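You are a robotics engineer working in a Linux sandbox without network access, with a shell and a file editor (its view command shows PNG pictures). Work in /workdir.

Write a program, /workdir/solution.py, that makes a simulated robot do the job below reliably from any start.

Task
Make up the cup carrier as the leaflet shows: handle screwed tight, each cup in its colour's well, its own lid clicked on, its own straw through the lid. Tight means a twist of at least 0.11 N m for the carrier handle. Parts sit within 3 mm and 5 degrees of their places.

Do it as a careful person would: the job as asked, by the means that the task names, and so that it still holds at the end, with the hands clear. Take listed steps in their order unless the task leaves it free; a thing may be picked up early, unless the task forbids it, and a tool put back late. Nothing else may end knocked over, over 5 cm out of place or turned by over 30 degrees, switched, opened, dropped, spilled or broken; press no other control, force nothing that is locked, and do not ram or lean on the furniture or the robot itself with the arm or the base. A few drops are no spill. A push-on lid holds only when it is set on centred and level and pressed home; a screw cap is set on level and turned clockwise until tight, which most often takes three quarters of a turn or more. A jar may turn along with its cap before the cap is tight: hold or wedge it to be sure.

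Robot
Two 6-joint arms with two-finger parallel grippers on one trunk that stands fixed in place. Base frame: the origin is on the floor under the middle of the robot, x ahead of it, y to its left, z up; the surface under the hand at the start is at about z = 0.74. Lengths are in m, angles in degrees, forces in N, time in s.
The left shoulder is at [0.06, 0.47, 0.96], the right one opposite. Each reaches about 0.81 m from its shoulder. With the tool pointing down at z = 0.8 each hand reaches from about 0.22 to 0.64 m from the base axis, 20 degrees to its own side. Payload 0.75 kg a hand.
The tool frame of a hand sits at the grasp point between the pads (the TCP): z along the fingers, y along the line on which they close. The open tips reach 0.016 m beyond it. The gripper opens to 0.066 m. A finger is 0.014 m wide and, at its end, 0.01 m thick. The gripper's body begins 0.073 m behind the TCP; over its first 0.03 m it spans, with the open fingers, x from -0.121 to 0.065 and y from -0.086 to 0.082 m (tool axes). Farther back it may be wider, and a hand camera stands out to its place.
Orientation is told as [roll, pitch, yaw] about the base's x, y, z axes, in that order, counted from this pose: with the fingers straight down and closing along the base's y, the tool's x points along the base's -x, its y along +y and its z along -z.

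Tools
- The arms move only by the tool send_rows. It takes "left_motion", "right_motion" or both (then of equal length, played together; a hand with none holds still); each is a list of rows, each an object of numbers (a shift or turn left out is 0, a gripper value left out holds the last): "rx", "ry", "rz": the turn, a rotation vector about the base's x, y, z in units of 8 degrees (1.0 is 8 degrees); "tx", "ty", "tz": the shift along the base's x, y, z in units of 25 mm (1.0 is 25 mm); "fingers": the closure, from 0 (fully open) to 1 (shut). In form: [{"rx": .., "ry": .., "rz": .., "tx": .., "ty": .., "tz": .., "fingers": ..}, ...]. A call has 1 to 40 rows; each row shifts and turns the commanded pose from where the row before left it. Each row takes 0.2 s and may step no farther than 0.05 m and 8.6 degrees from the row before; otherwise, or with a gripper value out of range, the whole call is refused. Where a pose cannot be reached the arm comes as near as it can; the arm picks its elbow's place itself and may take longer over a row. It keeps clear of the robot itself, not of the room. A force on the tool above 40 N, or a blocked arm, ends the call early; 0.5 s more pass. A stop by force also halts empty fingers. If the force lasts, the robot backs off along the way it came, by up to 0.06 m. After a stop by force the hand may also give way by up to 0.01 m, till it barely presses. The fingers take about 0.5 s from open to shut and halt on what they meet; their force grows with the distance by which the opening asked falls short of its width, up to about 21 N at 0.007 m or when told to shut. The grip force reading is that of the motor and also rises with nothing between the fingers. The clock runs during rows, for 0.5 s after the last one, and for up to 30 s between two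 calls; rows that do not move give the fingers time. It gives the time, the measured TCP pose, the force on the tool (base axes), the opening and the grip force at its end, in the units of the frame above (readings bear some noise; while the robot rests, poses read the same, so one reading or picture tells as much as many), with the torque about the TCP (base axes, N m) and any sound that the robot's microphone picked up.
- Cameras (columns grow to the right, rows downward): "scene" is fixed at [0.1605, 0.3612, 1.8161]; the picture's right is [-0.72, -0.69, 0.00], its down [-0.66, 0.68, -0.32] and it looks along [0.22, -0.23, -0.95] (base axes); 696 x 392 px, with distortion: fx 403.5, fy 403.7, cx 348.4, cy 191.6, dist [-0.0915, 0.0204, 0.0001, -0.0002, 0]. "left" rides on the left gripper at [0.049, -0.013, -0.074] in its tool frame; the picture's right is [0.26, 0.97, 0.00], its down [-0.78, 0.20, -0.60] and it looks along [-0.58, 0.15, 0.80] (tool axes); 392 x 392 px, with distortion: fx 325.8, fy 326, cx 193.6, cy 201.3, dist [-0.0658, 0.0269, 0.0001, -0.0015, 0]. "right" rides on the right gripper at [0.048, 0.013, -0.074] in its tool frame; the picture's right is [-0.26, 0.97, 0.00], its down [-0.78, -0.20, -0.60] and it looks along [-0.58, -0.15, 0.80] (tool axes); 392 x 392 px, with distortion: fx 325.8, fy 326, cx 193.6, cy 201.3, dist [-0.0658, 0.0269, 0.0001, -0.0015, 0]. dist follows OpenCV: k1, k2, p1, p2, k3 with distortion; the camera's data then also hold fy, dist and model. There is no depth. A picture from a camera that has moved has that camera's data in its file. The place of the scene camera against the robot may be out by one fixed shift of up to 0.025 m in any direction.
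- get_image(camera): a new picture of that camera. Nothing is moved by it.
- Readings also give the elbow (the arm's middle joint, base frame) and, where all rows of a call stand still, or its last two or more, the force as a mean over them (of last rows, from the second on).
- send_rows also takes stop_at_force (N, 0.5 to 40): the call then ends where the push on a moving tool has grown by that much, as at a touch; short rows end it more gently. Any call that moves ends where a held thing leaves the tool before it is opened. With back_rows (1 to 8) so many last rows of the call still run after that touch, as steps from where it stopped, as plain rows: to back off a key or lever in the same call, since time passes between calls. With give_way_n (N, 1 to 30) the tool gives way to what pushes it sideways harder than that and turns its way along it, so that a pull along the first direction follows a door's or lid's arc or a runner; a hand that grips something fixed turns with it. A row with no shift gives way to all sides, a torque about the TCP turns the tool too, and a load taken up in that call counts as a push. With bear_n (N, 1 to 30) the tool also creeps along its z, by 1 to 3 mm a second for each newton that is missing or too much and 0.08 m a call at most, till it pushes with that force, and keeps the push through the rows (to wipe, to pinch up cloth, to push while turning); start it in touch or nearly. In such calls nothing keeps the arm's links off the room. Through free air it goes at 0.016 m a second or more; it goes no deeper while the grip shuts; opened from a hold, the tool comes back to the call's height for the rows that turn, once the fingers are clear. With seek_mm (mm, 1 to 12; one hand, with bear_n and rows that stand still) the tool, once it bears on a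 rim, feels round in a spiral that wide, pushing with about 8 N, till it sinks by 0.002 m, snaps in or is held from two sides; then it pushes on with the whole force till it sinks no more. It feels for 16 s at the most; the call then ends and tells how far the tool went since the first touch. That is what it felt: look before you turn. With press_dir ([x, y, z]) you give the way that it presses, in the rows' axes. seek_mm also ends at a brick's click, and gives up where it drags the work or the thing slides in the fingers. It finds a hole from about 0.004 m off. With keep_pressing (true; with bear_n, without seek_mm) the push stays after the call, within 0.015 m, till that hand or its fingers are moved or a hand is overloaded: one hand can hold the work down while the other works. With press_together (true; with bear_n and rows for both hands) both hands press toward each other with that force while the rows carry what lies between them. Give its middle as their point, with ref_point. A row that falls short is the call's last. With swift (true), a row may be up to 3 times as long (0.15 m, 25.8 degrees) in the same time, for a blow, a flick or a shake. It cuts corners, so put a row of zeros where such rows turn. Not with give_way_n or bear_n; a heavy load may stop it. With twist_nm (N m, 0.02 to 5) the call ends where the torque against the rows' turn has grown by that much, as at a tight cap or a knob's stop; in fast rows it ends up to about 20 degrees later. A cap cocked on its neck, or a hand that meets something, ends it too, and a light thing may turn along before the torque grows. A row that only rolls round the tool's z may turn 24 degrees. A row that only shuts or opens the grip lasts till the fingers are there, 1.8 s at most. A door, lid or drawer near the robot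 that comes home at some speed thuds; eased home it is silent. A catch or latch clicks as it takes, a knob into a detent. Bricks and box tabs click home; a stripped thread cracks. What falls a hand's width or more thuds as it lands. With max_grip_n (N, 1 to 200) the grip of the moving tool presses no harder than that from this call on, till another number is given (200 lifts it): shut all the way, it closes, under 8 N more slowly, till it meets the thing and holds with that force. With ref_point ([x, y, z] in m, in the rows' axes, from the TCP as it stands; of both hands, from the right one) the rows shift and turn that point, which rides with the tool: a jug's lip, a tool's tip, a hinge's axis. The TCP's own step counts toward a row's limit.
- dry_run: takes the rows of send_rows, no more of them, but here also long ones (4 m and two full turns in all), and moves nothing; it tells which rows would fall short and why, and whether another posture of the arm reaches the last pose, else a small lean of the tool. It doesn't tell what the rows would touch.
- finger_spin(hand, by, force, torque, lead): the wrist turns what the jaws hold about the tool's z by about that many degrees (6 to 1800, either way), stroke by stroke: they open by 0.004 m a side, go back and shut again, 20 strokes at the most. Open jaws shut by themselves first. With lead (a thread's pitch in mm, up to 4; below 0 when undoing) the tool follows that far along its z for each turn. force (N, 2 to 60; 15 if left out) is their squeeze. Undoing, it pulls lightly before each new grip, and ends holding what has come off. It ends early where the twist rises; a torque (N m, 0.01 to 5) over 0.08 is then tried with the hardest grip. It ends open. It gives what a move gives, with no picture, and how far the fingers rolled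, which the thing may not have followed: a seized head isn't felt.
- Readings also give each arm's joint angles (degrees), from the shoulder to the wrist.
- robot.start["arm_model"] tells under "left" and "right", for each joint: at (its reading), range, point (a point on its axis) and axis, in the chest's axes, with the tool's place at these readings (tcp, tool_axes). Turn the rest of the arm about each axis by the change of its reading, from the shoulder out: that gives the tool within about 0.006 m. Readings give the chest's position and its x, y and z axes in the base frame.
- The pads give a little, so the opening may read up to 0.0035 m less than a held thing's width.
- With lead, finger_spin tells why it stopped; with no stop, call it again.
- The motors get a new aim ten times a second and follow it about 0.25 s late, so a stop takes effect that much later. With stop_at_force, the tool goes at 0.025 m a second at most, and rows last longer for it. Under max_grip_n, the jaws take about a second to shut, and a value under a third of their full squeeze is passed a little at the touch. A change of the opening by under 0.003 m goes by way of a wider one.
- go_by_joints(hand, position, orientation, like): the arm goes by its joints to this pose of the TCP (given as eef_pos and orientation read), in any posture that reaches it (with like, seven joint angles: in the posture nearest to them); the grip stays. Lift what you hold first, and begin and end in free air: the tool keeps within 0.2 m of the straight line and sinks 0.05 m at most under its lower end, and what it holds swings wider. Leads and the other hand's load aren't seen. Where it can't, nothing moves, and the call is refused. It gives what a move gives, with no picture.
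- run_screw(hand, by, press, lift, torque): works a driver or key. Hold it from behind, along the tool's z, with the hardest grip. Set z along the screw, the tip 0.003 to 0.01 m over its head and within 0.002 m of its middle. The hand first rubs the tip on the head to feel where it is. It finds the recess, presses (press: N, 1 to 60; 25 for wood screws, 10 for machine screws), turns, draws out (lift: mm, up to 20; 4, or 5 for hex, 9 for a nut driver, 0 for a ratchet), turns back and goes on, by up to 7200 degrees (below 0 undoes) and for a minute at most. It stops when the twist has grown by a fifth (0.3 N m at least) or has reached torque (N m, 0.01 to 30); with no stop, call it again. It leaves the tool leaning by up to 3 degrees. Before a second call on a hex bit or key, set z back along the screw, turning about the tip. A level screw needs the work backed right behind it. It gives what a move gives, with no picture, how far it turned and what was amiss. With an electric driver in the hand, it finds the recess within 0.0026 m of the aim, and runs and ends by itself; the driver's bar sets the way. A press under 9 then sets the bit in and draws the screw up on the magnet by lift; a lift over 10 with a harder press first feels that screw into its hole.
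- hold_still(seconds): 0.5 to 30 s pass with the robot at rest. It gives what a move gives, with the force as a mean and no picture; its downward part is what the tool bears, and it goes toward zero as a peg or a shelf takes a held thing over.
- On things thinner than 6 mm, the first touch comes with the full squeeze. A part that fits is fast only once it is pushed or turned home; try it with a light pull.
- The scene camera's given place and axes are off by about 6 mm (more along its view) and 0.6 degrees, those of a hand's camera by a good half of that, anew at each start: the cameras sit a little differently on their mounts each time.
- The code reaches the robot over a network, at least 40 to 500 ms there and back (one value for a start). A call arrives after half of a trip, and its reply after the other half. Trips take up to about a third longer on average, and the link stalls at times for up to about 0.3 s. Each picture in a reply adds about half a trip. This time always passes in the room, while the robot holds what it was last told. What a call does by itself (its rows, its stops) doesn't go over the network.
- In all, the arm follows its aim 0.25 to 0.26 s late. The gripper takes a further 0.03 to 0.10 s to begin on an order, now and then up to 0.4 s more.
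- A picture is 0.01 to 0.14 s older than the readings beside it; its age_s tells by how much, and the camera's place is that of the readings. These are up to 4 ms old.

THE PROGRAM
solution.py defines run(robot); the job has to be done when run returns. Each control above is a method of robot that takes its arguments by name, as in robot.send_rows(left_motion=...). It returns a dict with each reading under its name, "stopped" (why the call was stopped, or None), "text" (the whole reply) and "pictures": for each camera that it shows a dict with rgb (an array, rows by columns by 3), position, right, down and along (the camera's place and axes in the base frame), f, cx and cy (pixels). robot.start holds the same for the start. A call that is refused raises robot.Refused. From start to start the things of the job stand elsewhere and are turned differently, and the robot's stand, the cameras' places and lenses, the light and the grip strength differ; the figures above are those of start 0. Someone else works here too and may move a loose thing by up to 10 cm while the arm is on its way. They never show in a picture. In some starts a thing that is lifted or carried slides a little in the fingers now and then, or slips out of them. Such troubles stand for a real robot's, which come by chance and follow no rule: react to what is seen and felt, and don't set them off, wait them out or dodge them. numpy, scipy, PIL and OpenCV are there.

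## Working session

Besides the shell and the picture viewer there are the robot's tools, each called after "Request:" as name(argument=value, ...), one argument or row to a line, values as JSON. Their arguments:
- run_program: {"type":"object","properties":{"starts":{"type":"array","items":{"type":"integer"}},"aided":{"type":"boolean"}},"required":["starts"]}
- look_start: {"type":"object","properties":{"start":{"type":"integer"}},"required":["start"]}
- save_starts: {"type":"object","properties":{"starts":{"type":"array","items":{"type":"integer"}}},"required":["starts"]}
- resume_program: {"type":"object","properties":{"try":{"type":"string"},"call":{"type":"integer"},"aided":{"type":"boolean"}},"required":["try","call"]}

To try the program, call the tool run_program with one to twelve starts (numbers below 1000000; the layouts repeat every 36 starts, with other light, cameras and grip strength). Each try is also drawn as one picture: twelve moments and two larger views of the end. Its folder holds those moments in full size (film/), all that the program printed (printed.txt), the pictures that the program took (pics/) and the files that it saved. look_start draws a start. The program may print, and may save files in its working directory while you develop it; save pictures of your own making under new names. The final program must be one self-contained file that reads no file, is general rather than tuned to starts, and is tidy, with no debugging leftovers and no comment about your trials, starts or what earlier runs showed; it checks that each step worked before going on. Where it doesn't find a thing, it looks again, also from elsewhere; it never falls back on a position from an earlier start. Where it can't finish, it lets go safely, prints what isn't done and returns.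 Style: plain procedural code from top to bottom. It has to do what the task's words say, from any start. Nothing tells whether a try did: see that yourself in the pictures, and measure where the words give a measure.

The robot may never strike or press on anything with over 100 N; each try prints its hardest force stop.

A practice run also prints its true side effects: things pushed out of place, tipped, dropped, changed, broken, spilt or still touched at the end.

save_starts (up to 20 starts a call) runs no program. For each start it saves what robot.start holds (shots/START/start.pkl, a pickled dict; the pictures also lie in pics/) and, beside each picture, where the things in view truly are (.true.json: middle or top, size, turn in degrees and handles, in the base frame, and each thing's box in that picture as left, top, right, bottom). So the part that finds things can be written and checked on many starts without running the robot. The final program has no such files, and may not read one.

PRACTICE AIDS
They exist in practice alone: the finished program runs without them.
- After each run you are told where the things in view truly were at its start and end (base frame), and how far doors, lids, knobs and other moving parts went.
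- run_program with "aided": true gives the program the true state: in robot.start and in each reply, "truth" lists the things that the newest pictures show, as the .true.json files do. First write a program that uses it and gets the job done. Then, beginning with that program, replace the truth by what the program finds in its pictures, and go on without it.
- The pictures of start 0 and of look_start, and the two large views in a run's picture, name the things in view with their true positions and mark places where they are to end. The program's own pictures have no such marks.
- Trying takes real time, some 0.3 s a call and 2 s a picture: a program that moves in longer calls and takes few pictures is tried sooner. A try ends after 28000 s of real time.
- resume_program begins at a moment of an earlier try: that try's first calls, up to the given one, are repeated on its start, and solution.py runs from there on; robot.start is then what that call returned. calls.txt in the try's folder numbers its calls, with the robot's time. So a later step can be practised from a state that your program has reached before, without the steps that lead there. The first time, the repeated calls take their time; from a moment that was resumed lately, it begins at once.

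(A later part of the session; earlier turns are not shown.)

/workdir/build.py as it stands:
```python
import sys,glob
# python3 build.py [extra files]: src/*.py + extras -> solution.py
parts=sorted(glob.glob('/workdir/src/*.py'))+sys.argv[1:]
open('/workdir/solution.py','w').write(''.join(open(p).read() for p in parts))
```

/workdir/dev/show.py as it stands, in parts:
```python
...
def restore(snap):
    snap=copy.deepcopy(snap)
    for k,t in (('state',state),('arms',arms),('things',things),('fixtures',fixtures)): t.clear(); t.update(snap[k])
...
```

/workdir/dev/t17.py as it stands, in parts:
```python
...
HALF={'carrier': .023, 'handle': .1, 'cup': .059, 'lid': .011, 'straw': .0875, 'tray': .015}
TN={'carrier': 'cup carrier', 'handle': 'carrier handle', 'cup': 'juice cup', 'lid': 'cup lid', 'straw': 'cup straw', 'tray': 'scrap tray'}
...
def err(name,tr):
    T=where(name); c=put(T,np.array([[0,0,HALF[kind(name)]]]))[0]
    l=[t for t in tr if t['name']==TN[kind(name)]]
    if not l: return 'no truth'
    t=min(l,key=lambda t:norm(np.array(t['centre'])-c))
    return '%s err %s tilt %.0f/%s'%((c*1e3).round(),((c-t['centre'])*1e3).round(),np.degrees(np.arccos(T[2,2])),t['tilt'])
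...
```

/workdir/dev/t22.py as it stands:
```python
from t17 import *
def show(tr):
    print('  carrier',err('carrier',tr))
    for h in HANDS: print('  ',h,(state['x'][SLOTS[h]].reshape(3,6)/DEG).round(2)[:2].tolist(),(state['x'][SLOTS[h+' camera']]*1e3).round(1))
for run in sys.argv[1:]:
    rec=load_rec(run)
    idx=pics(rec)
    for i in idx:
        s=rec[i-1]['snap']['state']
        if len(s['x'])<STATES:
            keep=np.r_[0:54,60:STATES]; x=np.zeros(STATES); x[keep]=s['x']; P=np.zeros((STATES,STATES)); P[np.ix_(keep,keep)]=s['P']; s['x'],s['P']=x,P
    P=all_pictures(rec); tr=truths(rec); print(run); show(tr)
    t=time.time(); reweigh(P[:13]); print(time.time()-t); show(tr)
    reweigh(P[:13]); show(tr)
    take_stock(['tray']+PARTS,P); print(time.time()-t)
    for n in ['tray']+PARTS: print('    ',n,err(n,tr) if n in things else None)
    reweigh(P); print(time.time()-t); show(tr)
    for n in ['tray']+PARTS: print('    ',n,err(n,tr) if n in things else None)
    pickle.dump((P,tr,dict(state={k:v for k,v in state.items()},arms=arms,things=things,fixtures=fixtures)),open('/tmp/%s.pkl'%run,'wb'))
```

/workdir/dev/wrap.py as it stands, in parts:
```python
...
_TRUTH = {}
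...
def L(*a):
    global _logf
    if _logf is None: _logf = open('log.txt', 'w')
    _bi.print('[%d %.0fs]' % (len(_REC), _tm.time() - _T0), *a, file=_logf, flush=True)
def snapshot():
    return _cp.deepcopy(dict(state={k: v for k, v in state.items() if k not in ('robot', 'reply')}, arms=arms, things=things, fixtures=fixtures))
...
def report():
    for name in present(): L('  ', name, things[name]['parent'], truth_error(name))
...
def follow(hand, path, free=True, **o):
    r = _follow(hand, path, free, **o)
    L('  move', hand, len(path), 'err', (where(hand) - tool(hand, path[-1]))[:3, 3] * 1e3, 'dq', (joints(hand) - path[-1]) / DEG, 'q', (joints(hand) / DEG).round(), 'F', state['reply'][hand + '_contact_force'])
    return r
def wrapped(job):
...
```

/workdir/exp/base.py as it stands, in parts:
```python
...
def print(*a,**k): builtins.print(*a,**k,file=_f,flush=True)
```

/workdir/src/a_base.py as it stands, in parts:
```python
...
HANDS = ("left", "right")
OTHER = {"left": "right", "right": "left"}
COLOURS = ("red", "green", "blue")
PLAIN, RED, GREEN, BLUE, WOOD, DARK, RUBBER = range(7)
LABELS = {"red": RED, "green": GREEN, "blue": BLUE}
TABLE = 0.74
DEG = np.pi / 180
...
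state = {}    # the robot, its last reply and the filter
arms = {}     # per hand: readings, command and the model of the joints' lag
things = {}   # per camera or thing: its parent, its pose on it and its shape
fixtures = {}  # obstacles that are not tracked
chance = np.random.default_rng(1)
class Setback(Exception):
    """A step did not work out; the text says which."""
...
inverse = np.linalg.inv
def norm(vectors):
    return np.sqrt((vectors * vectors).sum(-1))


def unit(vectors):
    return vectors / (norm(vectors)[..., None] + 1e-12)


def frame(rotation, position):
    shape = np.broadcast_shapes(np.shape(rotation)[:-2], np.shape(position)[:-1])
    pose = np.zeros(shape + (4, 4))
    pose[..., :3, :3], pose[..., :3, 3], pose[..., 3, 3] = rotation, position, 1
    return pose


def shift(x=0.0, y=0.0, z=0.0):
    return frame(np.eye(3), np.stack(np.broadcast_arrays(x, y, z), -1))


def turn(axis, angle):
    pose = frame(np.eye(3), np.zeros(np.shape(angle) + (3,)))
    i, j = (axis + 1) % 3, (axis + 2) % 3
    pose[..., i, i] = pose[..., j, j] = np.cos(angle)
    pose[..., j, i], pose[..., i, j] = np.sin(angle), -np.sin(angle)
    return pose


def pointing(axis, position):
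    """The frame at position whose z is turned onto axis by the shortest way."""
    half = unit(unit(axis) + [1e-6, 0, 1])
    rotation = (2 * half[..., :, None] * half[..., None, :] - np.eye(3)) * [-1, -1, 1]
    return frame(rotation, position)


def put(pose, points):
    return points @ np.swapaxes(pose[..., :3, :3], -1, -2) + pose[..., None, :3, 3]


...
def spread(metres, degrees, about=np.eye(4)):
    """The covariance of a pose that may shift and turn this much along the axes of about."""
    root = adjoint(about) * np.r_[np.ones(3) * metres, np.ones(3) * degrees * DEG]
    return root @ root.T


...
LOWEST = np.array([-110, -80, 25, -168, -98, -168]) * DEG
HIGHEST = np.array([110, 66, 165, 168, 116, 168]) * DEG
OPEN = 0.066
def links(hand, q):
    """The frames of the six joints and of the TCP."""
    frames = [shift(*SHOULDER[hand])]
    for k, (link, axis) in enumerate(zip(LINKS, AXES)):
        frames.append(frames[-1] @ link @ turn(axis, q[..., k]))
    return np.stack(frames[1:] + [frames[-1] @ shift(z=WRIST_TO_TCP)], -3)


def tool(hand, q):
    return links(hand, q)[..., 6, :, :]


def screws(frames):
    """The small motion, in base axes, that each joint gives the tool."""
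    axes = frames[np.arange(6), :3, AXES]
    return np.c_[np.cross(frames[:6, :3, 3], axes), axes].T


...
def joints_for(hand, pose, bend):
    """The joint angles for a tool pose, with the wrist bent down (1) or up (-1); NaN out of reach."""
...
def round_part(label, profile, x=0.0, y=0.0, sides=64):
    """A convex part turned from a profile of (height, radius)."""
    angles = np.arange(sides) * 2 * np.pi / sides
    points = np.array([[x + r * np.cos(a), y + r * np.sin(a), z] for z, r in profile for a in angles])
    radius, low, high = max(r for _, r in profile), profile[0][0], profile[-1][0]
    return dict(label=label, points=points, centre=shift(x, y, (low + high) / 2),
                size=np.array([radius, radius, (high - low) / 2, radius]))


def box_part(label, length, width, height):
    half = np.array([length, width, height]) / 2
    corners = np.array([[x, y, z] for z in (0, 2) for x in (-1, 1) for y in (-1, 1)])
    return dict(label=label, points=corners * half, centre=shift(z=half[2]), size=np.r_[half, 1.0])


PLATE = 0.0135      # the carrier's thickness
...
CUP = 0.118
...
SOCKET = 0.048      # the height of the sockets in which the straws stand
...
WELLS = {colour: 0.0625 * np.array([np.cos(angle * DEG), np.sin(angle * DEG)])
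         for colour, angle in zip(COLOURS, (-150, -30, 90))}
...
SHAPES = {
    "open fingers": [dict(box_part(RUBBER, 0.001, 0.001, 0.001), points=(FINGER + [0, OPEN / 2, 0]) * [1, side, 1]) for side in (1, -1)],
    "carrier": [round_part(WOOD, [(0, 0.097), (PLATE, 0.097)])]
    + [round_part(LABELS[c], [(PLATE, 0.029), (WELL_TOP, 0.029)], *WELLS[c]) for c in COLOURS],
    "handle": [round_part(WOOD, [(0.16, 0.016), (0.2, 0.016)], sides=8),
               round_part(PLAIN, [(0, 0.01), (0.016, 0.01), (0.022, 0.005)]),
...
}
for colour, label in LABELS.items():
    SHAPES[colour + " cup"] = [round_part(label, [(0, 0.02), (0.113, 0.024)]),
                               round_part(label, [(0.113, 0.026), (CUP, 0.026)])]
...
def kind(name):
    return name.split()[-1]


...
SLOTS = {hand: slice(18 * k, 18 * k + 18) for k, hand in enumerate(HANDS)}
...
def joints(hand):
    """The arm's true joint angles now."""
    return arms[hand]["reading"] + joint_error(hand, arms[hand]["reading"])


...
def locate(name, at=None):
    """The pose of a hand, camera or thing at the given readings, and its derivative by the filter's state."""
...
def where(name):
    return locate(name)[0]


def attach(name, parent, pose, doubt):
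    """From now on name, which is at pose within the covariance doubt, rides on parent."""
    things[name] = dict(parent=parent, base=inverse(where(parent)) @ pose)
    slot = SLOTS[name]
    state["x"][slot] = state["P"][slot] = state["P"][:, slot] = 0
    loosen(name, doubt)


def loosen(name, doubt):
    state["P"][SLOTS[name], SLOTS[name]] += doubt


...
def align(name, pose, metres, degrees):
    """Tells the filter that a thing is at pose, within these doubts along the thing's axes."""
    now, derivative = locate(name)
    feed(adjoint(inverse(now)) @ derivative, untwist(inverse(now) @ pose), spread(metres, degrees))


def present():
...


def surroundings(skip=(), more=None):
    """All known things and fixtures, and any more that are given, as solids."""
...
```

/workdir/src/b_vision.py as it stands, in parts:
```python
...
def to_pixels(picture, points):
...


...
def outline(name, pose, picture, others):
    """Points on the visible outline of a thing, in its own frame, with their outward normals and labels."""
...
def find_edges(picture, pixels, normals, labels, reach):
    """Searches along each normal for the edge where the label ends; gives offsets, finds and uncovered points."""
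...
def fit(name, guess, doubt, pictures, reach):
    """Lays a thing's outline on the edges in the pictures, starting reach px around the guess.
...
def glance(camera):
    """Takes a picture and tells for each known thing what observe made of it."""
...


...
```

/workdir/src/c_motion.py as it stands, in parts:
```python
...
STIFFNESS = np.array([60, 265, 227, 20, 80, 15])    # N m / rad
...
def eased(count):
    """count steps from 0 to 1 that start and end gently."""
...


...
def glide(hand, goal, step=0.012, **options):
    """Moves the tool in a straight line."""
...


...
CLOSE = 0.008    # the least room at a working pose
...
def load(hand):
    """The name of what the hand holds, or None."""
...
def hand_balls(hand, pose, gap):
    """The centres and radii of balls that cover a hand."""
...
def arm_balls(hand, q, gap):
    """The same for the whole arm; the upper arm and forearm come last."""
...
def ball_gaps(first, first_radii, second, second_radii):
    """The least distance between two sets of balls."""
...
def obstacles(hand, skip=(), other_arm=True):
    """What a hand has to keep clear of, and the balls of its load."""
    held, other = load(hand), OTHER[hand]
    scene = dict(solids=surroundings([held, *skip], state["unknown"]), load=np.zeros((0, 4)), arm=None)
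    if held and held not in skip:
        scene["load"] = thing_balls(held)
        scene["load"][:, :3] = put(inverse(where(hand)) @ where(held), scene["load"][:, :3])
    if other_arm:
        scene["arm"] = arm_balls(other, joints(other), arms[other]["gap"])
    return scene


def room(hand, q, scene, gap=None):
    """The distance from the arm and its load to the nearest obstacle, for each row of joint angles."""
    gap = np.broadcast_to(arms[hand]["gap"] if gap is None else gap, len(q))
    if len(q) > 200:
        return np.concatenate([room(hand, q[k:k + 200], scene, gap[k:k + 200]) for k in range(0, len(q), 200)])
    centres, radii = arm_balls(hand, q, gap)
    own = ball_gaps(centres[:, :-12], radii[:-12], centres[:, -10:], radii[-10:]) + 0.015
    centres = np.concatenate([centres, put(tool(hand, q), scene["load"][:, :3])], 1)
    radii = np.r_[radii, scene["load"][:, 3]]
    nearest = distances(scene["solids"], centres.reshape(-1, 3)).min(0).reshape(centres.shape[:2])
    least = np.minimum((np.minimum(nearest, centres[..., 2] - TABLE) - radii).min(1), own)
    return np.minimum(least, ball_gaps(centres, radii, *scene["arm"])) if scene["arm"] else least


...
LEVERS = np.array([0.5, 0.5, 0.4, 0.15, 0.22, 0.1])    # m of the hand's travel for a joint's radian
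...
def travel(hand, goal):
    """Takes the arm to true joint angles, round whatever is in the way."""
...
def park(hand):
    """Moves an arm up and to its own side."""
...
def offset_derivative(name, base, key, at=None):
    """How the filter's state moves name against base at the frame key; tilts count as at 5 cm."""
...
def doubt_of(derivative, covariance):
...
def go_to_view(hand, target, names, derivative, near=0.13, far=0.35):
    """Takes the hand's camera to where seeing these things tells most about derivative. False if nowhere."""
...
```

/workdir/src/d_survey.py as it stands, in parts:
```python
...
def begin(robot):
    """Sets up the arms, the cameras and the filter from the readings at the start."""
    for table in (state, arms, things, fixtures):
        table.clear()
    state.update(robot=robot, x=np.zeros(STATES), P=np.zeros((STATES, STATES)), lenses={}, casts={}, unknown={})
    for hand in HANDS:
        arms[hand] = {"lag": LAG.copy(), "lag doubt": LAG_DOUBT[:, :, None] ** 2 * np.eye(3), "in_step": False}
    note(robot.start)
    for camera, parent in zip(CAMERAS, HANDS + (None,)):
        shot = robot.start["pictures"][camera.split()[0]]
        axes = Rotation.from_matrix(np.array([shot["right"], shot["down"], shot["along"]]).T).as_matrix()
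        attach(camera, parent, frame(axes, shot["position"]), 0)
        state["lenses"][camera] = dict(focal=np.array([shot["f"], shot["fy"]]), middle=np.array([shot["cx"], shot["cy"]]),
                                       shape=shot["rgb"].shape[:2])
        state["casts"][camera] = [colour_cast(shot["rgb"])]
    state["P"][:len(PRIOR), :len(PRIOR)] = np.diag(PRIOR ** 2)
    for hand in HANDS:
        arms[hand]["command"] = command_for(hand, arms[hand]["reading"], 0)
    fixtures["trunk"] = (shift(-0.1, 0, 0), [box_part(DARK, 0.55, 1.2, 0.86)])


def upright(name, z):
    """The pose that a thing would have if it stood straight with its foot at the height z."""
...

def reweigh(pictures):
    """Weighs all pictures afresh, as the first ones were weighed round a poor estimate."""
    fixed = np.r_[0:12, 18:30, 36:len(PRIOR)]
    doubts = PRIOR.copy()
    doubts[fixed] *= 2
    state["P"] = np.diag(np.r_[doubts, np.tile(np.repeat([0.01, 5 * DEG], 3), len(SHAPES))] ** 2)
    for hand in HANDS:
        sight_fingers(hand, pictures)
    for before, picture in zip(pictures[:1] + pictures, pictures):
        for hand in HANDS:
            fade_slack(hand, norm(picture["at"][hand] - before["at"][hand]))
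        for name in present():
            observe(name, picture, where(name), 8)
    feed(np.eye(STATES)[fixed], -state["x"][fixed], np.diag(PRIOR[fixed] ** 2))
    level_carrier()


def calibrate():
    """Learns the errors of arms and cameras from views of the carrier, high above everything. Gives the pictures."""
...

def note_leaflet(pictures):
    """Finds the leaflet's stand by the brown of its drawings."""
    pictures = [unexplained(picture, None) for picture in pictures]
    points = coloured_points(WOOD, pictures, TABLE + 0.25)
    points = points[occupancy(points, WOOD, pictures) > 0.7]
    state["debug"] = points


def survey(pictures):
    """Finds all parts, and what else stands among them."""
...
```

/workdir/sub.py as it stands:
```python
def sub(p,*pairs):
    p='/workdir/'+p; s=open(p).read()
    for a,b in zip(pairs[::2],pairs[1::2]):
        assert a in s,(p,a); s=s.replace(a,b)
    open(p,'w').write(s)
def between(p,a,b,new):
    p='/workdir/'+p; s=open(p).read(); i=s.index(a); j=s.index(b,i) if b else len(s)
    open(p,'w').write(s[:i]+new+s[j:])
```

```bash
cd /workdir && python3 -c "
from sub import *
sub('src/a_base.py','SAG = np.array([0, 0.1, 0.1, 0.5, 0.5, 0]) * DEG','SAG = np.array([0.01, 0.1, 0.1, 0.5, 0.5, 0.01]) * DEG')" && python3 build.py && cd dev && python3 t22.py 010_start0 010_start18
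```

```text
010_start0
  carrier [388. 139. 765.] err [7. 5. 2.] tilt 0/0
   left [[-0.09, 1.09, -0.72, 1.42, 0.01, -0.05], [0.0, -0.08, -0.02, -0.44, -0.61, 0.0]] [-0.7 -2.4 -5.1 -0.2  2.5  2.2]
   right [[0.33, -1.32, 0.05, -1.19, -0.95, -0.35], [0.0, 0.14, 0.06, 0.24, -0.1, 0.0]] [ 2.7 -3.8 -8.  -4.2 -3.4 -3.5]
0.7685258388519287
  carrier [387. 135. 763.] err [6. 1. 0.] tilt 0/0
   left [[0.01, 0.7, -0.6, 1.4, 0.04, -0.02], [0.0, -0.04, -0.03, -0.47, -0.53, 0.0]] [-0.7 -1.5 -4.3  0.9  2.7  1.9]
   right [[0.25, -0.75, -0.12, -1.11, -0.77, -0.59], [0.0, 0.07, 0.02, 0.07, -0.15, -0.0]] [ 1.8 -2.4 -5.8 -3.1 -2.3 -2.7]
  carrier [387. 135. 763.] err [6. 1. 0.] tilt 0/0
   left [[0.01, 0.66, -0.55, 1.41, 0.04, -0.02], [0.0, -0.04, -0.04, -0.46, -0.52, 0.0]] [-0.7 -1.4 -4.4  1.1  2.7  1.8]
   right [[0.26, -0.69, -0.16, -1.11, -0.76, -0.59], [0.0, 0.07, 0.02, 0.07, -0.16, -0.0]] [ 1.8 -2.3 -5.8 -3.1 -2.3 -2.8]
19.04928207397461
     tray [487. 719. 756.] err [2. 9. 1.] tilt 2/0
     handle [ 603. -180.  848.] err [6. 1. 8.] tilt 1/0
     red cup [414. 573. 799.] err [ 3.  7. -0.] tilt 1/0
     green cup [406. 417. 808.] err [4. 4. 1.] tilt 1/0
     blue cup [589. 468. 809.] err [5. 5. 2.] tilt 0/0
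     red lid [325. 326. 760.] err [5. 2. 1.] tilt 7/0
     green lid [ 456. -285.  758.] err [6. 0. 3.] tilt 8/8
     blue lid [ 340. -248.  761.] err [6. 0. 2.] tilt 0/0
     red straw None
     green straw [530. -66. 839.] err [ 5. -1.  4.] tilt 1/0
     blue straw [439. -60. 842.] err [ 4. -0.  7.] tilt 1/0
24.989769220352173
  carrier [387. 136. 764.] err [6. 2. 1.] tilt 0/0
   left [[0.06, 0.38, -0.56, 1.46, 0.18, -0.09], [0.0, -0.01, -0.03, -0.2, -0.36, -0.0]] [-0.6 -0.8 -4.4  5.4  2.4  1.9]
   right [[0.35, 0.36, -0.56, -1.22, -0.67, -0.64], [0.0, -0.03, 0.03, 0.12, -0.21, 0.0]] [ 1.7 -2.5 -6.1 -4.3 -2.4 -2.9]
     tray [489. 718. 757.] err [4. 8. 2.] tilt 0/0
     handle [ 604. -180.  844.] err [7. 1. 4.] tilt 1/0
     red cup [415. 573. 798.] err [ 4.  7. -1.] tilt 1/0
     green cup [406. 418. 806.] err [ 4.  5. -1.] tilt 1/0
     blue cup [590. 469. 807.] err [6. 6. 0.] tilt 0/0
     red lid [324. 328. 758.] err [ 4.  4. -1.] tilt 1/0
     green lid [ 457. -286.  755.] err [ 7. -1.  0.] tilt 8/8
     blue lid [ 340. -249.  759.] err [ 6. -1. -0.] tilt 1/0
     red straw None
     green straw [532. -64. 836.] err [7. 1. 1.] tilt 1/0
     blue straw [441. -59. 833.] err [ 6.  1. -2.] tilt 0/0
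010_start18
  carrier [442. 195. 766.] err [-0.  2.  3.] tilt 1/0
   left [[1.07, 0.32, -0.88, -1.27, 1.4, -0.31], [0.0, 0.0, 0.12, -0.56, -0.12, 0.0]] [ 1.2 -0.2  1.3 -9.  -2.  -3.5]
   right [[0.15, -0.26, -0.21, 0.59, -0.9, 0.72], [0.0, 0.02, 0.08, -0.16, -0.28, 0.0]] [ -1.1  -3.6   1.5  -0.2 -10.5  -8.6]
0.7579326629638672
  carrier [443. 197. 763.] err [1. 4. 0.] tilt 0/0
   left [[1.2, 0.04, -0.35, -1.1, 1.46, -0.2], [0.0, 0.03, 0.01, -0.25, -0.01, -0.0]] [ 1.2  0.4  2.6 -7.5 -1.1 -2.3]
   right [[0.23, -0.77, 0.05, 0.52, -1.03, 0.77], [0.0, 0.03, 0.05, 0.13, 0.01, 0.0]] [-0.9 -3.7  6.9  3.2 -9.5 -6.1]
  carrier [443. 197. 763.] err [1. 4. 0.] tilt 0/0
   left [[1.2, -0.04, -0.23, -1.09, 1.43, -0.21], [0.0, 0.03, -0.01, -0.23, 0.02, 0.0]] [ 1.2  0.4  2.5 -7.3 -1.1 -2.3]
   right [[0.23, -0.74, 0.06, 0.53, -1.04, 0.75], [0.0, 0.02, 0.05, 0.14, 0.04, 0.0]] [-0.9 -3.8  6.9  3.4 -9.8 -6.2]
17.881681442260742
     tray [481. 771. 755.] err [-4. 10.  0.] tilt 1/0
     handle [ 418. -168.  848.] err [ 7. -5. -0.] tilt 6/0
     red cup [395. 640. 778.] err [-4.  5.  0.] tilt 72/72
     green cup [655. 460. 764.] err [-2.  7.  1.] tilt 88/88
     blue cup [498. 559. 807.] err [-4.  6.  0.] tilt 1/0
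     red lid [293. 375. 760.] err [-2.  3.  1.] tilt 4/0
     green lid [580. -95. 762.] err [1. 4. 4.] tilt 13/15
     blue lid [283. -88. 762.] err [2. 0. 3.] tilt 1/0
     red straw [428. -72. 837.] err [2. 2. 2.] tilt 1/0
     green straw [520. -10. 838.] err [2. 2. 3.] tilt 0/0
     blue straw [431.  -2. 837.] err [3. 2. 2.] tilt 1/0
23.340418577194214
  carrier [443. 196. 763.] err [1. 3. 0.] tilt 0/0
   left [[1.19, 0.33, -0.11, -1.18, 1.41, -0.05], [0.0, -0.0, -0.1, -0.44, -0.23, 0.0]] [ 1.6  0.7  2.6 -7.  -0.9 -2.2]
   right [[0.14, -0.52, 0.23, 0.38, -0.94, 0.76], [0.0, 0.01, -0.02, 0.22, 0.12, 0.0]] [-1.3 -4.2  6.3  2.3 -8.4 -5.6]
     tray [483. 768. 755.] err [-2.  7. -0.] tilt 1/0
     handle [ 418. -170.  847.] err [ 7. -7. -1.] tilt 4/0
     red cup [397. 641. 776.] err [-2.  6. -2.] tilt 72/72
     green cup [658. 458. 763.] err [1. 5. 0.] tilt 88/88
     blue cup [501. 559. 806.] err [-1.  6. -1.] tilt 0/0
     red lid [293. 375. 759.] err [-2.  3.  0.] tilt 6/0
     green lid [582. -98. 759.] err [3. 1. 1.] tilt 14/15
     blue lid [283. -90. 760.] err [ 2. -2.  1.] tilt 1/0
     red straw [428. -73. 837.] err [2. 1. 2.] tilt 0/0
     green straw [521. -11. 837.] err [3. 1. 2.] tilt 0/0
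     blue straw [430.  -3. 837.] err [2. 1. 2.] tilt 0/0
```

```bash
cd /workdir/dev && cat > t23.py <<'EOF'
from t17 import *
acc={}
S.EDGE_BIAS=1.5
def true_pose(n,tr):
    T=where(n); c=put(T,np.array([[0,0,HALF[kind(n)]]]))[0]
    t=min([t for t in tr if t['name']==TN[kind(n)]],key=lambda t:norm(np.array(t['centre'])-c))
    if t['tilt']==0: T=upright(n,0)
    T=T.copy(); T[:3,3]=np.array(t['centre'])-T[:3,2]*HALF[kind(n)]
    return T,t['tilt']
for run in sys.argv[1:]:
    P,tr,snap=pickle.load(open('/tmp/%s.pkl'%run,'rb')); restore(snap); things.pop('tray',None)
    for it in range(2):
        reweigh(P)
        for n in present():
            T,tilt=true_pose(n,tr)
            if n!='handle': align(n,T,.0006,[.2,.2,1000] if tilt==0 else 1000)
    print(run)
    for h in HANDS: print('  ',h,(state['x'][SLOTS[h]].reshape(3,6)/DEG).round(2)[:2].tolist(),(state['x'][SLOTS[h+' camera']]*1e3).round(1))
    print([ (n,err(n,tr).split('err')[1]) for n in present()])
    for pic in P:
        if pic['camera'][0]=='s': continue
        pic['pose']=locate(pic['camera'],pic['at'])[0]
        for n in present():
            T=where(n); view=inverse(pic['pose'])@T; c=put(view,SHAPES[n][0]['centre'][None,:3,3])[0]
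            if c[2]<.1: continue
            r=fit(n,T,spread([.002,.002,.00005],.05,inverse(view)@pointing(c,c)),[pic],5)
            if r['seen']<30 or r['share']<.5: continue
            Q,nn,l=outline(n,r['pose'],pic,surroundings([n])); s=put(inverse(pic['pose'])@r['pose'],Q); uv=to_pixels(pic,s); off,f,b=find_edges(pic,uv,nn,l,2.5)
            rings=np.unique(np.concatenate([p['points'][:,2] for p in SHAPES[n]]).round(5))
            for q,lab,o,ff,z in zip(Q,l,off,f,s[:,2]):
                zz=q[2].round(5); key=(kind(n),int(lab) if kind(n) in('carrier','handle') else 0,float(zz*1e3) if zz in rings else -1)
                acc.setdefault(key,[]).append((o if ff else np.nan,z))
for k in sorted(acc):
    a=np.array(acc[k])
    if len(a)>40: print(k,len(a),'off %.2f mad %.2f miss %.0f%% dist %.2f'%(np.nanmedian(a[:,0]),1.48*np.nanmedian(np.abs(a[:,0]-np.nanmedian(a[:,0]))),100*np.isnan(a[:,0]).mean(),a[:,1].mean()))
EOF
python3 t23.py 010_start0 010_start18
```

```text
010_start0
   left [[-0.52, -0.16, -0.08, 1.42, 0.04, -0.41], [0.0, 0.02, -0.0, 0.11, -0.01, 0.0]] [-0.8 -0.6 -4.6  6.5  0.6  0.7]
   right [[0.58, -0.25, 0.09, -1.16, -0.7, -0.21], [0.0, -0.02, 0.05, 0.52, -0.03, 0.0]] [ 1.9 -1.6 -6.1 -2.6  0.2 -0.7]
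[('carrier', ' [ 0. -0.  0.] tilt 0/0'), ('handle', ' [ 0. -1.  3.] tilt 1/0'), ('red cup', ' [ 1.  3. -0.] tilt 0/0'), ('red lid', ' [-0.  1. -0.] tilt 0/0'), ('green cup', ' [-0.  2. -1.] tilt 0/0'), ('green lid', ' [ 0. -1.  0.] tilt 8/8'), ('green straw', ' [ 1. -1.  0.] tilt 0/0'), ('blue cup', ' [ 1.  2. -1.] tilt 0/0'), ('blue lid', ' [ 0. -1.  1.] tilt 0/0'), ('blue straw', ' [ 1. -1.  1.] tilt 0/0')]
010_start18
   left [[0.8, 0.44, 0.19, -1.13, 1.38, -0.19], [0.0, -0.02, -0.18, -0.31, -0.16, 0.0]] [ 1.2  0.8  3.3 -6.1 -0.5 -2.3]
   right [[0.17, -0.79, 0.51, 0.39, -0.97, 1.01], [0.0, 0.01, 0.02, 0.41, 0.09, 0.0]] [-1.4 -3.9  6.1  3.5 -6.6 -4.3]
[('carrier', ' [0. 1. 0.] tilt 0/0'), ('handle', ' [ 1. -3. -1.] tilt 0/0'), ('red cup', ' [-1.  3. -2.] tilt 73/72'), ('red lid', ' [-2.  2.  3.] tilt 2/0'), ('red straw', ' [-0. -1.  1.] tilt 0/0'), ('green cup', ' [ 1.  2. -0.] tilt 88/88'), ('green lid', ' [ 1. -1.  0.] tilt 15/15'), ('green straw', ' [ 1. -1.  1.] tilt 0/0'), ('blue cup', ' [-1.  3. -1.] tilt 0/0'), ('blue lid', ' [-0. -2.  0.] tilt 0/0'), ('blue straw', ' [ 0. -1.  1.] tilt 0/0')]
('carrier', 1, -1) 249 off -0.23 mad 0.35 miss 14% dist 0.45
('carrier', 1, 13.5) 506 off -0.28 mad 0.58 miss 65% dist 0.44
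('carrier', 1, 46.0) 675 off -0.03 mad 0.28 miss 0% dist 0.41
('carrier', 2, -1) 219 off -0.15 mad 0.31 miss 5% dist 0.42
('carrier', 2, 13.5) 541 off -0.04 mad 0.25 miss 16% dist 0.42
('carrier', 2, 46.0) 710 off -0.03 mad 0.20 miss 1% dist 0.40
('carrier', 3, -1) 256 off -0.11 mad 0.26 miss 3% dist 0.46
('carrier', 3, 13.5) 511 off -0.03 mad 0.20 miss 10% dist 0.45
('carrier', 3, 46.0) 694 off -0.01 mad 0.25 miss 1% dist 0.42
('carrier', 4, -1) 83 off 0.33 mad 0.23 miss 16% dist 0.48
('carrier', 4, 0.0) 1229 off -0.68 mad 0.90 miss 10% dist 0.44
('carrier', 4, 13.5) 2083 off -0.04 mad 0.43 miss 23% dist 0.43
('cup', 0, -1) 1267 off 0.29 mad 0.26 miss 30% dist 0.52
('cup', 0, 0.0) 392 off 0.08 mad 0.29 miss 14% dist 0.52
('cup', 0, 113.0) 204 off -0.28 mad 0.45 miss 14% dist 0.47
('cup', 0, 118.0) 477 off -0.05 mad 0.28 miss 10% dist 0.42
('handle', 0, -1) 214 off 0.03 mad 0.21 miss 0% dist 0.36
('handle', 4, -1) 84 off 0.04 mad 0.27 miss 31% dist 0.28
('handle', 4, 160.0) 60 off -0.05 mad 0.25 miss 55% dist 0.28
('handle', 4, 200.0) 51 off -0.41 mad 0.81 miss 33% dist 0.29
('lid', 0, -1) 99 off -0.14 mad 0.18 miss 0% dist 0.48
('lid', 0, 0.0) 561 off -0.27 mad 0.43 miss 37% dist 0.45
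('lid', 0, 11.0) 601 off -0.22 mad 0.24 miss 1% dist 0.45
('lid', 0, 22.0) 49 off 0.39 mad 0.86 miss 2% dist 0.53
('straw', 0, -1) 1393 off -0.23 mad 0.16 miss 7% dist 0.36
('straw', 0, 175.0) 63 off -0.21 mad 0.14 miss 8% dist 0.28
```

```bash
cd /workdir && python3 -c "
from sub import *
sub('src/a_base.py','round_part(WOOD, [(0, 0.097), (PLATE, 0.097)])','round_part(WOOD, [(0, 0.0957), (0.002, 0.097), (PLATE, 0.097)])','[(0, 0.02), (0.113, 0.024)]','[(0, 0.0202), (0.113, 0.0245)]')" && python3 build.py && cd dev && cat > t24.py <<'EOF'
from t17 import *
im=np.zeros((420,1400,3),np.uint8)
for k,run in enumerate(sys.argv[1:]):
    P,tr,snap=pickle.load(open('/tmp/%s.pkl'%run,'rb')); restore(snap)
    note_leaflet(P); p=state['debug']; t=[t for t in tr if t['name']=='carrier leaflet'][0]; print(len(p),t)
    p=p-t['centre']
    for q in p:
        cv2.circle(im,(int(700*k+120+q[0]*600),int(210-q[2]*600)),1,(255,255,255),-1)
        cv2.circle(im,(int(700*k+470-q[1]*600),int(210-q[2]*600)),1,(255,255,255),-1)
    cv2.rectangle(im,(700*k+120-58,210-80),(700*k+120+58,290),(0,255,0)); cv2.rectangle(im,(700*k+470-126,210-80),(700*k+470+126,290),(0,255,0))
cv2.imwrite('/workdir/v/a.png',im)
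EOF
python3 t24.py 010_start0 010_start18
```

```text
7667 {'name': 'carrier leaflet', 'centre': [0.716, 0.167, 0.873], 'size': [0.42, 0.193, 0.265], 'yaw': -89.0, 'tilt': 0, 'foot_top_z': [0.74, 1.005]}
9458 {'name': 'carrier leaflet', 'centre': [0.695, 0.169, 0.873], 'size': [0.42, 0.193, 0.265], 'yaw': -91.0, 'tilt': 0, 'foot_top_z': [0.74, 1.005]}
```

View /workdir/v/a.png

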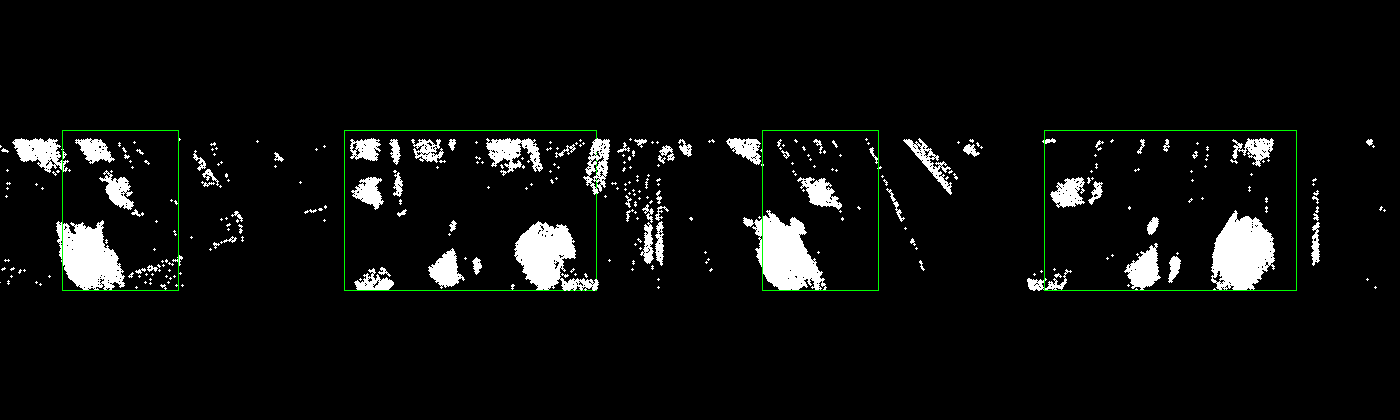

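```bash
cd /workdir && cat > /tmp/e4.py <<'EOF'
import sys; sys.path.insert(0,'/workdir')
from sub import *
between('src/d_survey.py','def note_leaflet(','def survey(','''def note_leaflet(pictures, lean=30 * DEG):
    """Finds the leaflet behind the carrier, as the leaning plane on which the pictures' patterns agree."""
    x, y = where("carrier")[:2, 3]
    cell, feet, agreement = 0.004, np.arange(x + 0.05, x + 0.45, 0.004), []
    greys = [np.where(picture["robot"] < np.inf, np.nan, cv2.GaussianBlur(picture["rgb"].mean(2), (0, 0), 1)) for picture in pictures]
    for foot in feet:
        plane = np.array([[0, cell * np.sin(lean), foot], [cell, 0, y - 0.5], [0, cell * np.cos(lean), TABLE + 0.01], [0, 0, 1]])
        patterns = []
        for picture, grey in zip(pictures, greys):
            lens = np.c_[np.diag(np.r_[picture["focal"], 1])[:, :2], np.r_[picture["middle"], 1]]
            flat = cv2.warpPerspective(grey, lens @ (inverse(picture["pose"]) @ plane)[:3], (250, 72),
                                       flags=cv2.WARP_INVERSE_MAP | cv2.INTER_LINEAR, borderValue=np.nan)
            patterns.append(np.nan_to_num(cv2.Laplacian(flat, -1, ksize=5) / 300).clip(-1, 1))
        products = np.sum(patterns, 0) ** 2 - np.sum(np.square(patterns), 0)
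        agreement.append(np.convolve(products.sum(0), np.ones(round(0.41 / cell)), "same"))
    best, column = np.unravel_index(np.argmax(agreement), np.shape(agreement))
    foot = shift(feet[best], y - 0.5 + column * cell, TABLE)
    return foot[:3, 3], np.max(agreement), np.sort(np.max(agreement, 1))[-8]


''')
EOF
python3 /tmp/e4.py && python3 build.py && cd dev && cat > t24.py <<'EOF'
from t17 import *
for k,run in enumerate(sys.argv[1:]):
    P,tr,snap=pickle.load(open('/tmp/%s.pkl'%run,'rb')); restore(snap)
    for p in P: p['pose']=locate(p['camera'],p['at'])[0]
    t=[t for t in tr if t['name']=='carrier leaflet'][0]
    for lean in (20,25,28,30,32,35):
        t0=time.time(); f,a,b=note_leaflet(P,lean*DEG); print(lean,((f-t['centre'])*1e3).round(),round(a),round(b),time.time()-t0)
EOF
python3 t24.py 010_start0 010_start18
```

```text
20 [ -83.   21. -133.] 68959 32794 2.2787957191467285
25 [ -83.   21. -133.] 85845 35417 2.4314799308776855
28 [ -87.   21. -133.] 105285 36783 2.1903703212738037
30 [ -87.   -3. -133.] 108973 36886 1.6741821765899658
32 [ -91.   -3. -133.] 115101 36118 2.144709587097168
35 [ -95.    1. -133.] 103862 39225 1.9725255966186523
20 [ -86.   23. -133.] 133114 72360 1.3759479522705078
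25 [ -90.   23. -133.] 167562 71392 1.3620030879974365
28 [ -90.   23. -133.] 198636 64534 1.8048501014709473
30 [ -94.   23. -133.] 206327 67506 1.622344732284546
32 [ -94.   23. -133.] 208621 73508 1.4414377212524414
35 [ -98.   27. -133.] 199155 90613 1.6834197044372559
```

```bash
cd /workdir && cat > /tmp/e5.py <<'EOF'
import sys; sys.path.insert(0,'/workdir')
from sub import *
sub('src/d_survey.py','def note_leaflet(pictures, lean=30 * DEG):','def note_leaflet(pictures):',
'''    cell, feet, agreement = 0.004,''','''    lean, cell, feet, agreement = 32 * DEG, 0.004,''')
between('src/d_survey.py','    best, column = np.unravel_index','def survey(','''    best = np.max(agreement, 1).argmax()
    middle = np.flatnonzero(agreement[best] > 0.9 * agreement[best].max()).mean()
    foot = shift(feet[best], y - 0.5 + middle * cell, TABLE)
    fixtures["leaflet"] = (foot @ turn(1, lean), [box_part(PLAIN, 0.012, 0.44, 0.315)])
    fixtures["leaflet's stand"] = (foot @ shift(x=0.145), [box_part(PLAIN, 0.1, 0.44, 0.15)])


def note_rack():
    """Places the board with the sockets by the straws that still stand in it."""
    places = [where(f"{colour} straw")[:2, 3] - SOCKETS[colour] for colour in COLOURS if f"{colour} straw" in things
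              and things[f"{colour} straw"]["parent"] is None and where(f"{colour} straw")[2, 2] > 0.98]
    if places:
        fixtures["rack"] = (shift(*np.median(places, 0), TABLE), RACK)


''')
sub('src/d_survey.py','''    note_leaflet(pictures)
''','''    reweigh(pictures)
    note_leaflet(pictures)
    note_rack()
    state["unknown"] = {}
''')
sub('src/a_base.py','''for colour, label in LABELS.items():
    SHAPES''','''SOCKETS = {"red": (0.01, 0.005), "green": (0.1, 0.07), "blue": (0.01, 0.075), "handle": (0.1, -0.05)}
RACK = [round_part(PLAIN, [(0, radius), (SOCKET, radius)], *place) for radius, place in zip((0.007, 0.007, 0.007, 0.015), SOCKETS.values())]
for colour, label in LABELS.items():
    SHAPES''','angles = np.arange(sides) * 2 * np.pi / sides','angles = (np.arange(sides) + 0.5) * 2 * np.pi / sides')
sub('src/c_motion.py','''        scene["arm"] = arm_balls(other, joints(other), arms[other]["gap"])
''','''        centres, radii = arm_balls(other, np.array([joints(other), *arms[other]["plans"]]), arms[other]["gap"])
        scene["arm"] = centres.reshape(-1, 3), np.tile(radii, len(centres))
''')
sub('src/d_survey.py','"in_step": False}','"in_step": False, "plans": []}')
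sub('src/c_motion.py','''    if len(q) > 200:
        return np.concatenate([room(hand, q[k:k + 200], scene, gap[k:k + 200]) for k in range(0, len(q), 200)])''','''    if len(q) > 100:
        return np.concatenate([room(hand, q[k:k + 100], scene, gap[k:k + 100]) for k in range(0, len(q), 100)])''')
EOF
python3 /tmp/e5.py && cat > src/e_grasp.py <<'EOF'


# ---------------------------------------------------------------- choosing grips

# The ways to hold each kind of thing: height on its axis, depth between the fingers, width there,
# handicap, and the tool's tilts from the axis (above 0 with the hand's camera underneath).
HOLDS = {
    "handle": [(0.182, 0.004, 0.03, 0, range(-90, 91, 15)), (0.11, 0.009, 0.01, 1, (-120, -90, -60, 60, 90, 120))],
    "cup": [(0.105, 0.004, 0.052, 0, range(-45, 46, 15)), (0.088, 0.004, 0.048, 0.1, (-90, -75, -60, 60, 75, 90)),
            (0.025, 0.004, 0.043, 1, (-120, -90, 90, 120))],
    "lid": [(0.0175, 0.011, 0.022, 0, (-10, 0, 10)), (0.0195, 0.011, 0.022, 0.1, (-30, -20, 20, 30)),
            (0.0205, 0.011, 0.022, 0.3, (-40, 40, 50)), (0.0055, 0.009, 0.059, 1, (-120, -90, -60, 60, 90, 120, 180))],
    "straw": [(0.16, 0.006, 0.008, 0, range(-90, 91, 15)), (0.16, 0.013, 0.008, 0.6, (-90, 90)),
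              (0.09, 0.008, 0.008, 1, (-120, -90, -60, 60, 90, 120))],
}
GRIPS = {sort: [dict(tool=shift(z=height) @ turn(1, np.pi - tilt * DEG) @ shift(-0.003, 0, -depth), width=width,
                     opening=min(OPEN, width + 0.026), handicap=handicap + abs(tilt + 15) / 150)
                for height, depth, width, handicap, tilts in holds for tilt in tilts] for sort, holds in HOLDS.items()}
AZIMUTHS = turn(2, np.arange(24) * 15 * DEG)
BACK = 0.07    # how far the open hand stands off before and after a grip
LIFT = {"handle": 0.03, "cup": 0.03, "lid": 0.03, "straw": 0.055}       # to get a thing clear of its place
DROP = {"handle": 0.03, "cup": 0.048, "lid": 0.025, "straw": 0.15}      # the way down into its seat


def seat(name):
    """What a part is mounted on, and its pose on that."""
    colour = name.split()[0]
    if name == "handle":
        return "carrier", shift(z=PLATE)
    if kind(name) == "cup":
        return "carrier", shift(*WELLS[colour], PLATE)
    if kind(name) == "lid":
        return colour + " cup", shift(z=CUP - 0.007)
    return colour + " lid", shift(z=0.01 - CUP)


def seat_pose(name):
    base, pose = seat(name)
    return where(base) @ pose


def margin(hand, q):
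    """How far the joints are from their limits, and the wrist from being straight."""
    reading = q - state["x"][SLOTS[hand]][:6]
    return np.minimum(np.minimum(reading - LOWEST, HIGHEST - reading).min(-1), np.abs(q[..., 4]) - 8 * DEG)


def postures(hand, tools, opening, rise, scene):
    """Rates working at each of these tool poses, with the wrist bent either way.

    Gives the merits, and the joint angles there, half and fully raised, and half and fully backed off.
    """
    stages = np.stack([tools, shift(z=rise / 2) @ tools, shift(z=rise) @ tools, tools @ shift(z=-BACK / 2), tools @ shift(z=-BACK)], 1)
    q = np.concatenate([joints_for(hand, stages, bend) for bend in (1, -1)])
    margins = np.nan_to_num(margin(hand, q).min(1), nan=-1)
    able = np.flatnonzero((margins > 4 * DEG) & (np.ptp(np.nan_to_num(q), axis=1).max(1) < 70 * DEG))
    rooms = np.zeros(len(q))
    for stage in range(5):
        if len(able):
            found = room(hand, q[able, stage], scene, opening)
            rooms[able] = np.minimum(rooms[able], found) if stage else found
            able = able[found > CLOSE]
    merits = rooms.clip(0, 0.03) / 0.03 + margins.clip(0, 25 * DEG) / (25 * DEG) - 0.3 * (q[:, 0, 4] < 0) - 0.1 * np.abs(q[:, 0, 3])
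    return np.where(rooms > CLOSE, merits, -np.inf), q


def seat_scene(hand, name):
    """The obstacles to a hand when this part is in its seat and the other arm is out of the way."""
    return dict(solids=surroundings([name], {"seated": (seat_pose(name), SHAPES[name])}), load=np.zeros((0, 4)), arm=None)


def compatible(sort):
    """For each two grips, whether two hands can have them at once."""
    balls = [hand_balls("left", grip["tool"], grip["opening"]) for grip in GRIPS[sort]]
    return np.array([[(ball_gaps(put(AZIMUTHS[::2], first[0]), first[1], *second) > 0.018).sum() > 1 for second in balls] for first in balls])


def grip_values(name):
    """For each hand and grip, how well the part gets from there to its seat, by handing it over if need be."""
    grips, values = GRIPS[kind(name)], {}
    for hand in HANDS:
        scene = seat_scene(hand, name)
        values[hand] = np.array([postures(hand, seat_pose(name) @ AZIMUTHS @ grip["tool"], grip["opening"], DROP[kind(name)], scene)[0].max()
                                 - grip["handicap"] for grip in grips])
    both = compatible(kind(name))
    for _ in range(2):
        values = {hand: np.maximum(values[hand], np.where(both, values[OTHER[hand]], -np.inf).max(1) - 4) for hand in HANDS}
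    return values


def plan_pick(name):
    """The hand, grip and joint angles with which to pick a part up."""
    values, options = grip_values(name), []
    for hand in HANDS:
        scene = obstacles(hand, other_arm=False)
        for grip, value in zip(GRIPS[kind(name)], values[hand]):
            if value > -np.inf:
                merits, q = postures(hand, where(name) @ AZIMUTHS @ grip["tool"], grip["opening"], LIFT[kind(name)], scene)
                merits += value + chance.normal(0, 0.15 * state["tries"], len(merits))
                options.append((merits.max(), hand, grip, q[merits.argmax()]))
    merit, *plan = max(options, key=lambda option: option[0], default=[-np.inf])
    if merit == -np.inf:
        raise Setback(f"no hand can take the {name} to its place")
    return plan


def plan_seating(hand, name):
    """The joint angles with which the hand puts what it holds in its seat, or None."""
    tools = seat_pose(name) @ AZIMUTHS @ inverse(where(name)) @ where(hand)
    merits, q = postures(hand, tools, arms[hand]["grip"]["opening"], DROP[kind(name)], seat_scene(hand, name))
    merits = merits - 0.1 * np.nan_to_num(norm((q[:, 2] - joints(hand)) * LEVERS)) + chance.normal(0, 0.15 * state["tries"], len(merits))
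    return q[merits.argmax()] if merits.max() > -np.inf else None


# ---------------------------------------------------------------- fine moves

def onto(name, target):
    """The pose of a thing brought onto the foot and axis of target, turned no more than needed."""
    relative = inverse(target) @ where(name)
    return target @ inverse(pointing(relative[:3, 2], np.zeros(3))) @ frame(relative[:3, :3], np.zeros(3))


def tool_for(name, pose):
    """The tool pose that takes a held thing to pose."""
    return pose @ inverse(where(name)) @ where(things[name]["parent"])


def settle(hand, goal, key, tolerance=0.0005):
    """Glides to goal, and corrects until a point that rides with the tool, now at key, is within tolerance."""
    key = inverse(where(hand)) @ key[:, 3]
    for _ in range(5):
        glide(hand, goal)
        if norm((where(hand) - goal) @ key) < tolerance:
            return


def press(hand, q, force, point, **options):
    """Leans on what holds the arm at the joint angles q, with a force that acts at point."""
    torques = np.r_[force, np.cross(point, force)] @ screws(links(hand, q))
    return follow(hand, joints(hand) + eased(4)[:, None] * (q + torques / STIFFNESS - joints(hand)), free=False, **options)


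def take_aim(hand, name, base, key, tolerance):
    """Looks, with the other hand's camera too if need be, until name is placed against base within tolerance."""
    names = [each for each in (name, base, "carrier") if each in SHAPES]
    seen = dict.fromkeys(names)
    for look in range(4):
        viewer = OTHER[hand] if look else hand
        derivative = offset_derivative(name, base, key)
        if look and (doubt_of(derivative, state["P"]) < tolerance or load(viewer)
                     or not go_to_view(viewer, key[:3, 3], names, derivative)):
            break
        found = glance(viewer + " camera")
        seen = {each: seen[each] or (seen[each] if found[each] is None else found[each]) for each in names}
    return seen


# ---------------------------------------------------------------- taking and handing over

def middle_of(name):
    return SHAPES[name][0]["centre"]


def grasp(hand, name, grip, stages):
    """Goes to stand off a thing, looks at it, and closes the fingers on it."""
    set_fingers(hand, grip["opening"])
    travel(hand, stages[4])
    planned, held_at = where(name), inverse(where(name)) @ tool(hand, stages[0])
    loosen(name, spread(0.003, 1.5, middle_of(name)))
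    if not glance(hand + " camera")[name] or norm((where(name) - planned)[:3, 3]) > 0.015:
        raise Setback(f"the {name} is not where it was")
    goal = frame((pointing(where(name)[:3, 2], np.zeros(3)) @ inverse(pointing(planned[:3, 2], np.zeros(3))) @ planned)[:3, :3],
                 where(name)[:3, 3]) @ held_at
    settle(hand, goal @ shift(z=-0.03), where(hand), 0.001)
    before = where(name)
    glance(hand + " camera")
    goal = shift(*((where(name) - before) @ (inverse(before) @ goal[:, 3]))[:3]) @ goal
    settle(hand, goal, where(hand), 0.001)
    set_fingers(hand, 0)
    if abs(arms[hand]["gap"] - grip["width"] + 0.002) > 0.0055:
        raise Setback(f"the {hand} hand did not get hold of the {name}")
    # The fingers centre the thing and turn its axis square to their closing line.
    pose = inverse(where(hand)) @ where(name)
    axis = unit(pose[:3, 2] * [1, 0, 1])
    pose = frame(np.c_[np.cross([0, 1, 0], axis), [0, 1, 0], axis], pose[:3, 3] * [1, 0, 1])
    attach(name, hand, where(hand) @ pose, 0)
    arms[hand]["grip"] = grip
    doubt_grip(name, 1)


def doubt_grip(name, scale):
    """Allows for a held thing having slid and swivelled between the pads."""
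    pads = inverse(where(name)) @ where(things[name]["parent"]) @ shift(0.003, 0, 0.006)
    loosen(name, spread(np.array([0.0015, 0.0004, 0.0015]) * scale, np.array([0.7, 2, 0.7]) * scale, pads))


def release(hand):
    """Opens the fingers and backs the hand off."""
    set_fingers(hand, arms[hand]["grip"]["opening"])
    glide(hand, where(hand) @ shift(z=-BACK), free=False)
    arms[hand]["plans"] = []


def pick(name):
    hand, grip, stages = plan_pick(name)
    park(OTHER[hand])
    grasp(hand, name, grip, stages)
    glide(hand, shift(z=LIFT[kind(name)]) @ where(hand), free=False)
    return hand


# ---------------------------------------------------------------- seating

def hover(hand, name, stages, height, tolerance):
    """Brings a held part over its seat, and lines it up there by sight."""
    base = seat(name)[0]
    arms[hand]["plans"] = list(stages)
    travel(hand, stages[2])
    doubt_grip(name, 1)
    loosen("carrier", spread([0.002, 0.002, 0.001], [0.2, 0.2, 1]))
    for _ in range(3):
        take_aim(hand, name, base, where(name), tolerance)
        goal = onto(name, seat_pose(name) @ shift(z=height))
        off = norm((goal - where(name))[:3, 3])
        settle(hand, tool_for(name, goal), where(name))
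        if off < 0.003:
            break


def lower(hand, name, height, **options):
    """Leads a held part along its seat's axis to height over the seat; gives how far it stays above that."""
    glide(hand, tool_for(name, onto(name, seat_pose(name) @ shift(z=height))), 0.006, free=False, **options)
    return (inverse(seat_pose(name)) @ where(name))[2, 3] - height
EOF
cat >> dev/wrap.py <<'EOF'
def checkpoint(label):
    "save the state so that a later try can resume here"
    L('CHECKPOINT', label, 'call', _BASE[0] + len(_REC))
    _pk.dump((_BASE[0] + len(_REC), snapshot(), state['reply'], _TRUTH), open('cp_%s.pkl' % label, 'wb'))
_BASE = [0]
def resume(robot, path):
    n, snap, reply, truth = _pk.load(open(path, 'rb')); _BASE[0] = n
    for k, t in (('state', state), ('arms', arms), ('things', things), ('fixtures', fixtures)): t.clear(); t.update(snap[k])
    state.update(robot=robot, reply=reply)
    _TRUTH.update({k: [(0, t) for _, t in l[-8:]] for k, l in truth.items()})
def rel(name, base):
    T = inverse(where(base)) @ where(name)
    return '%s in %s: %s tilt %.1f' % (name, base, (T[:3, 3] * 1e3).round(1), np.degrees(np.arccos(min(T[2, 2], 1))))
def status(hand):
    r = state['reply']
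    return '%s gap %.1f grip %.1f F %s T %s' % (hand, r[hand + '_finger_gap'] * 1e3, r[hand + '_grasp_force'], r[hand + '_contact_force'], r[hand + '_torque'])
_set_fingers = set_fingers
def set_fingers(hand, gap):
    _set_fingers(hand, gap); L('  fingers', gap, status(hand))
EOF
cat > exp/x1.py <<'EOF'
def job(robot):
    begin(robot)
    state["tries"] = 0
    survey(calibrate())
    for h in HANDS: L(h, 'offs', state['x'][SLOTS[h]].reshape(3,6)/DEG, 'mount', state['x'][SLOTS[h+' camera']]*1e3, 'lag', arms[h]['lag'].T/DEG)
    report(); L({k: v[0][:3, 3] for k, v in fixtures.items()})
    checkpoint('survey')
run = wrapped(job)
EOF
python3 build.py dev/wrap.py exp/x1.py && python3 -c "import solution"
```

```text
(no output)
```

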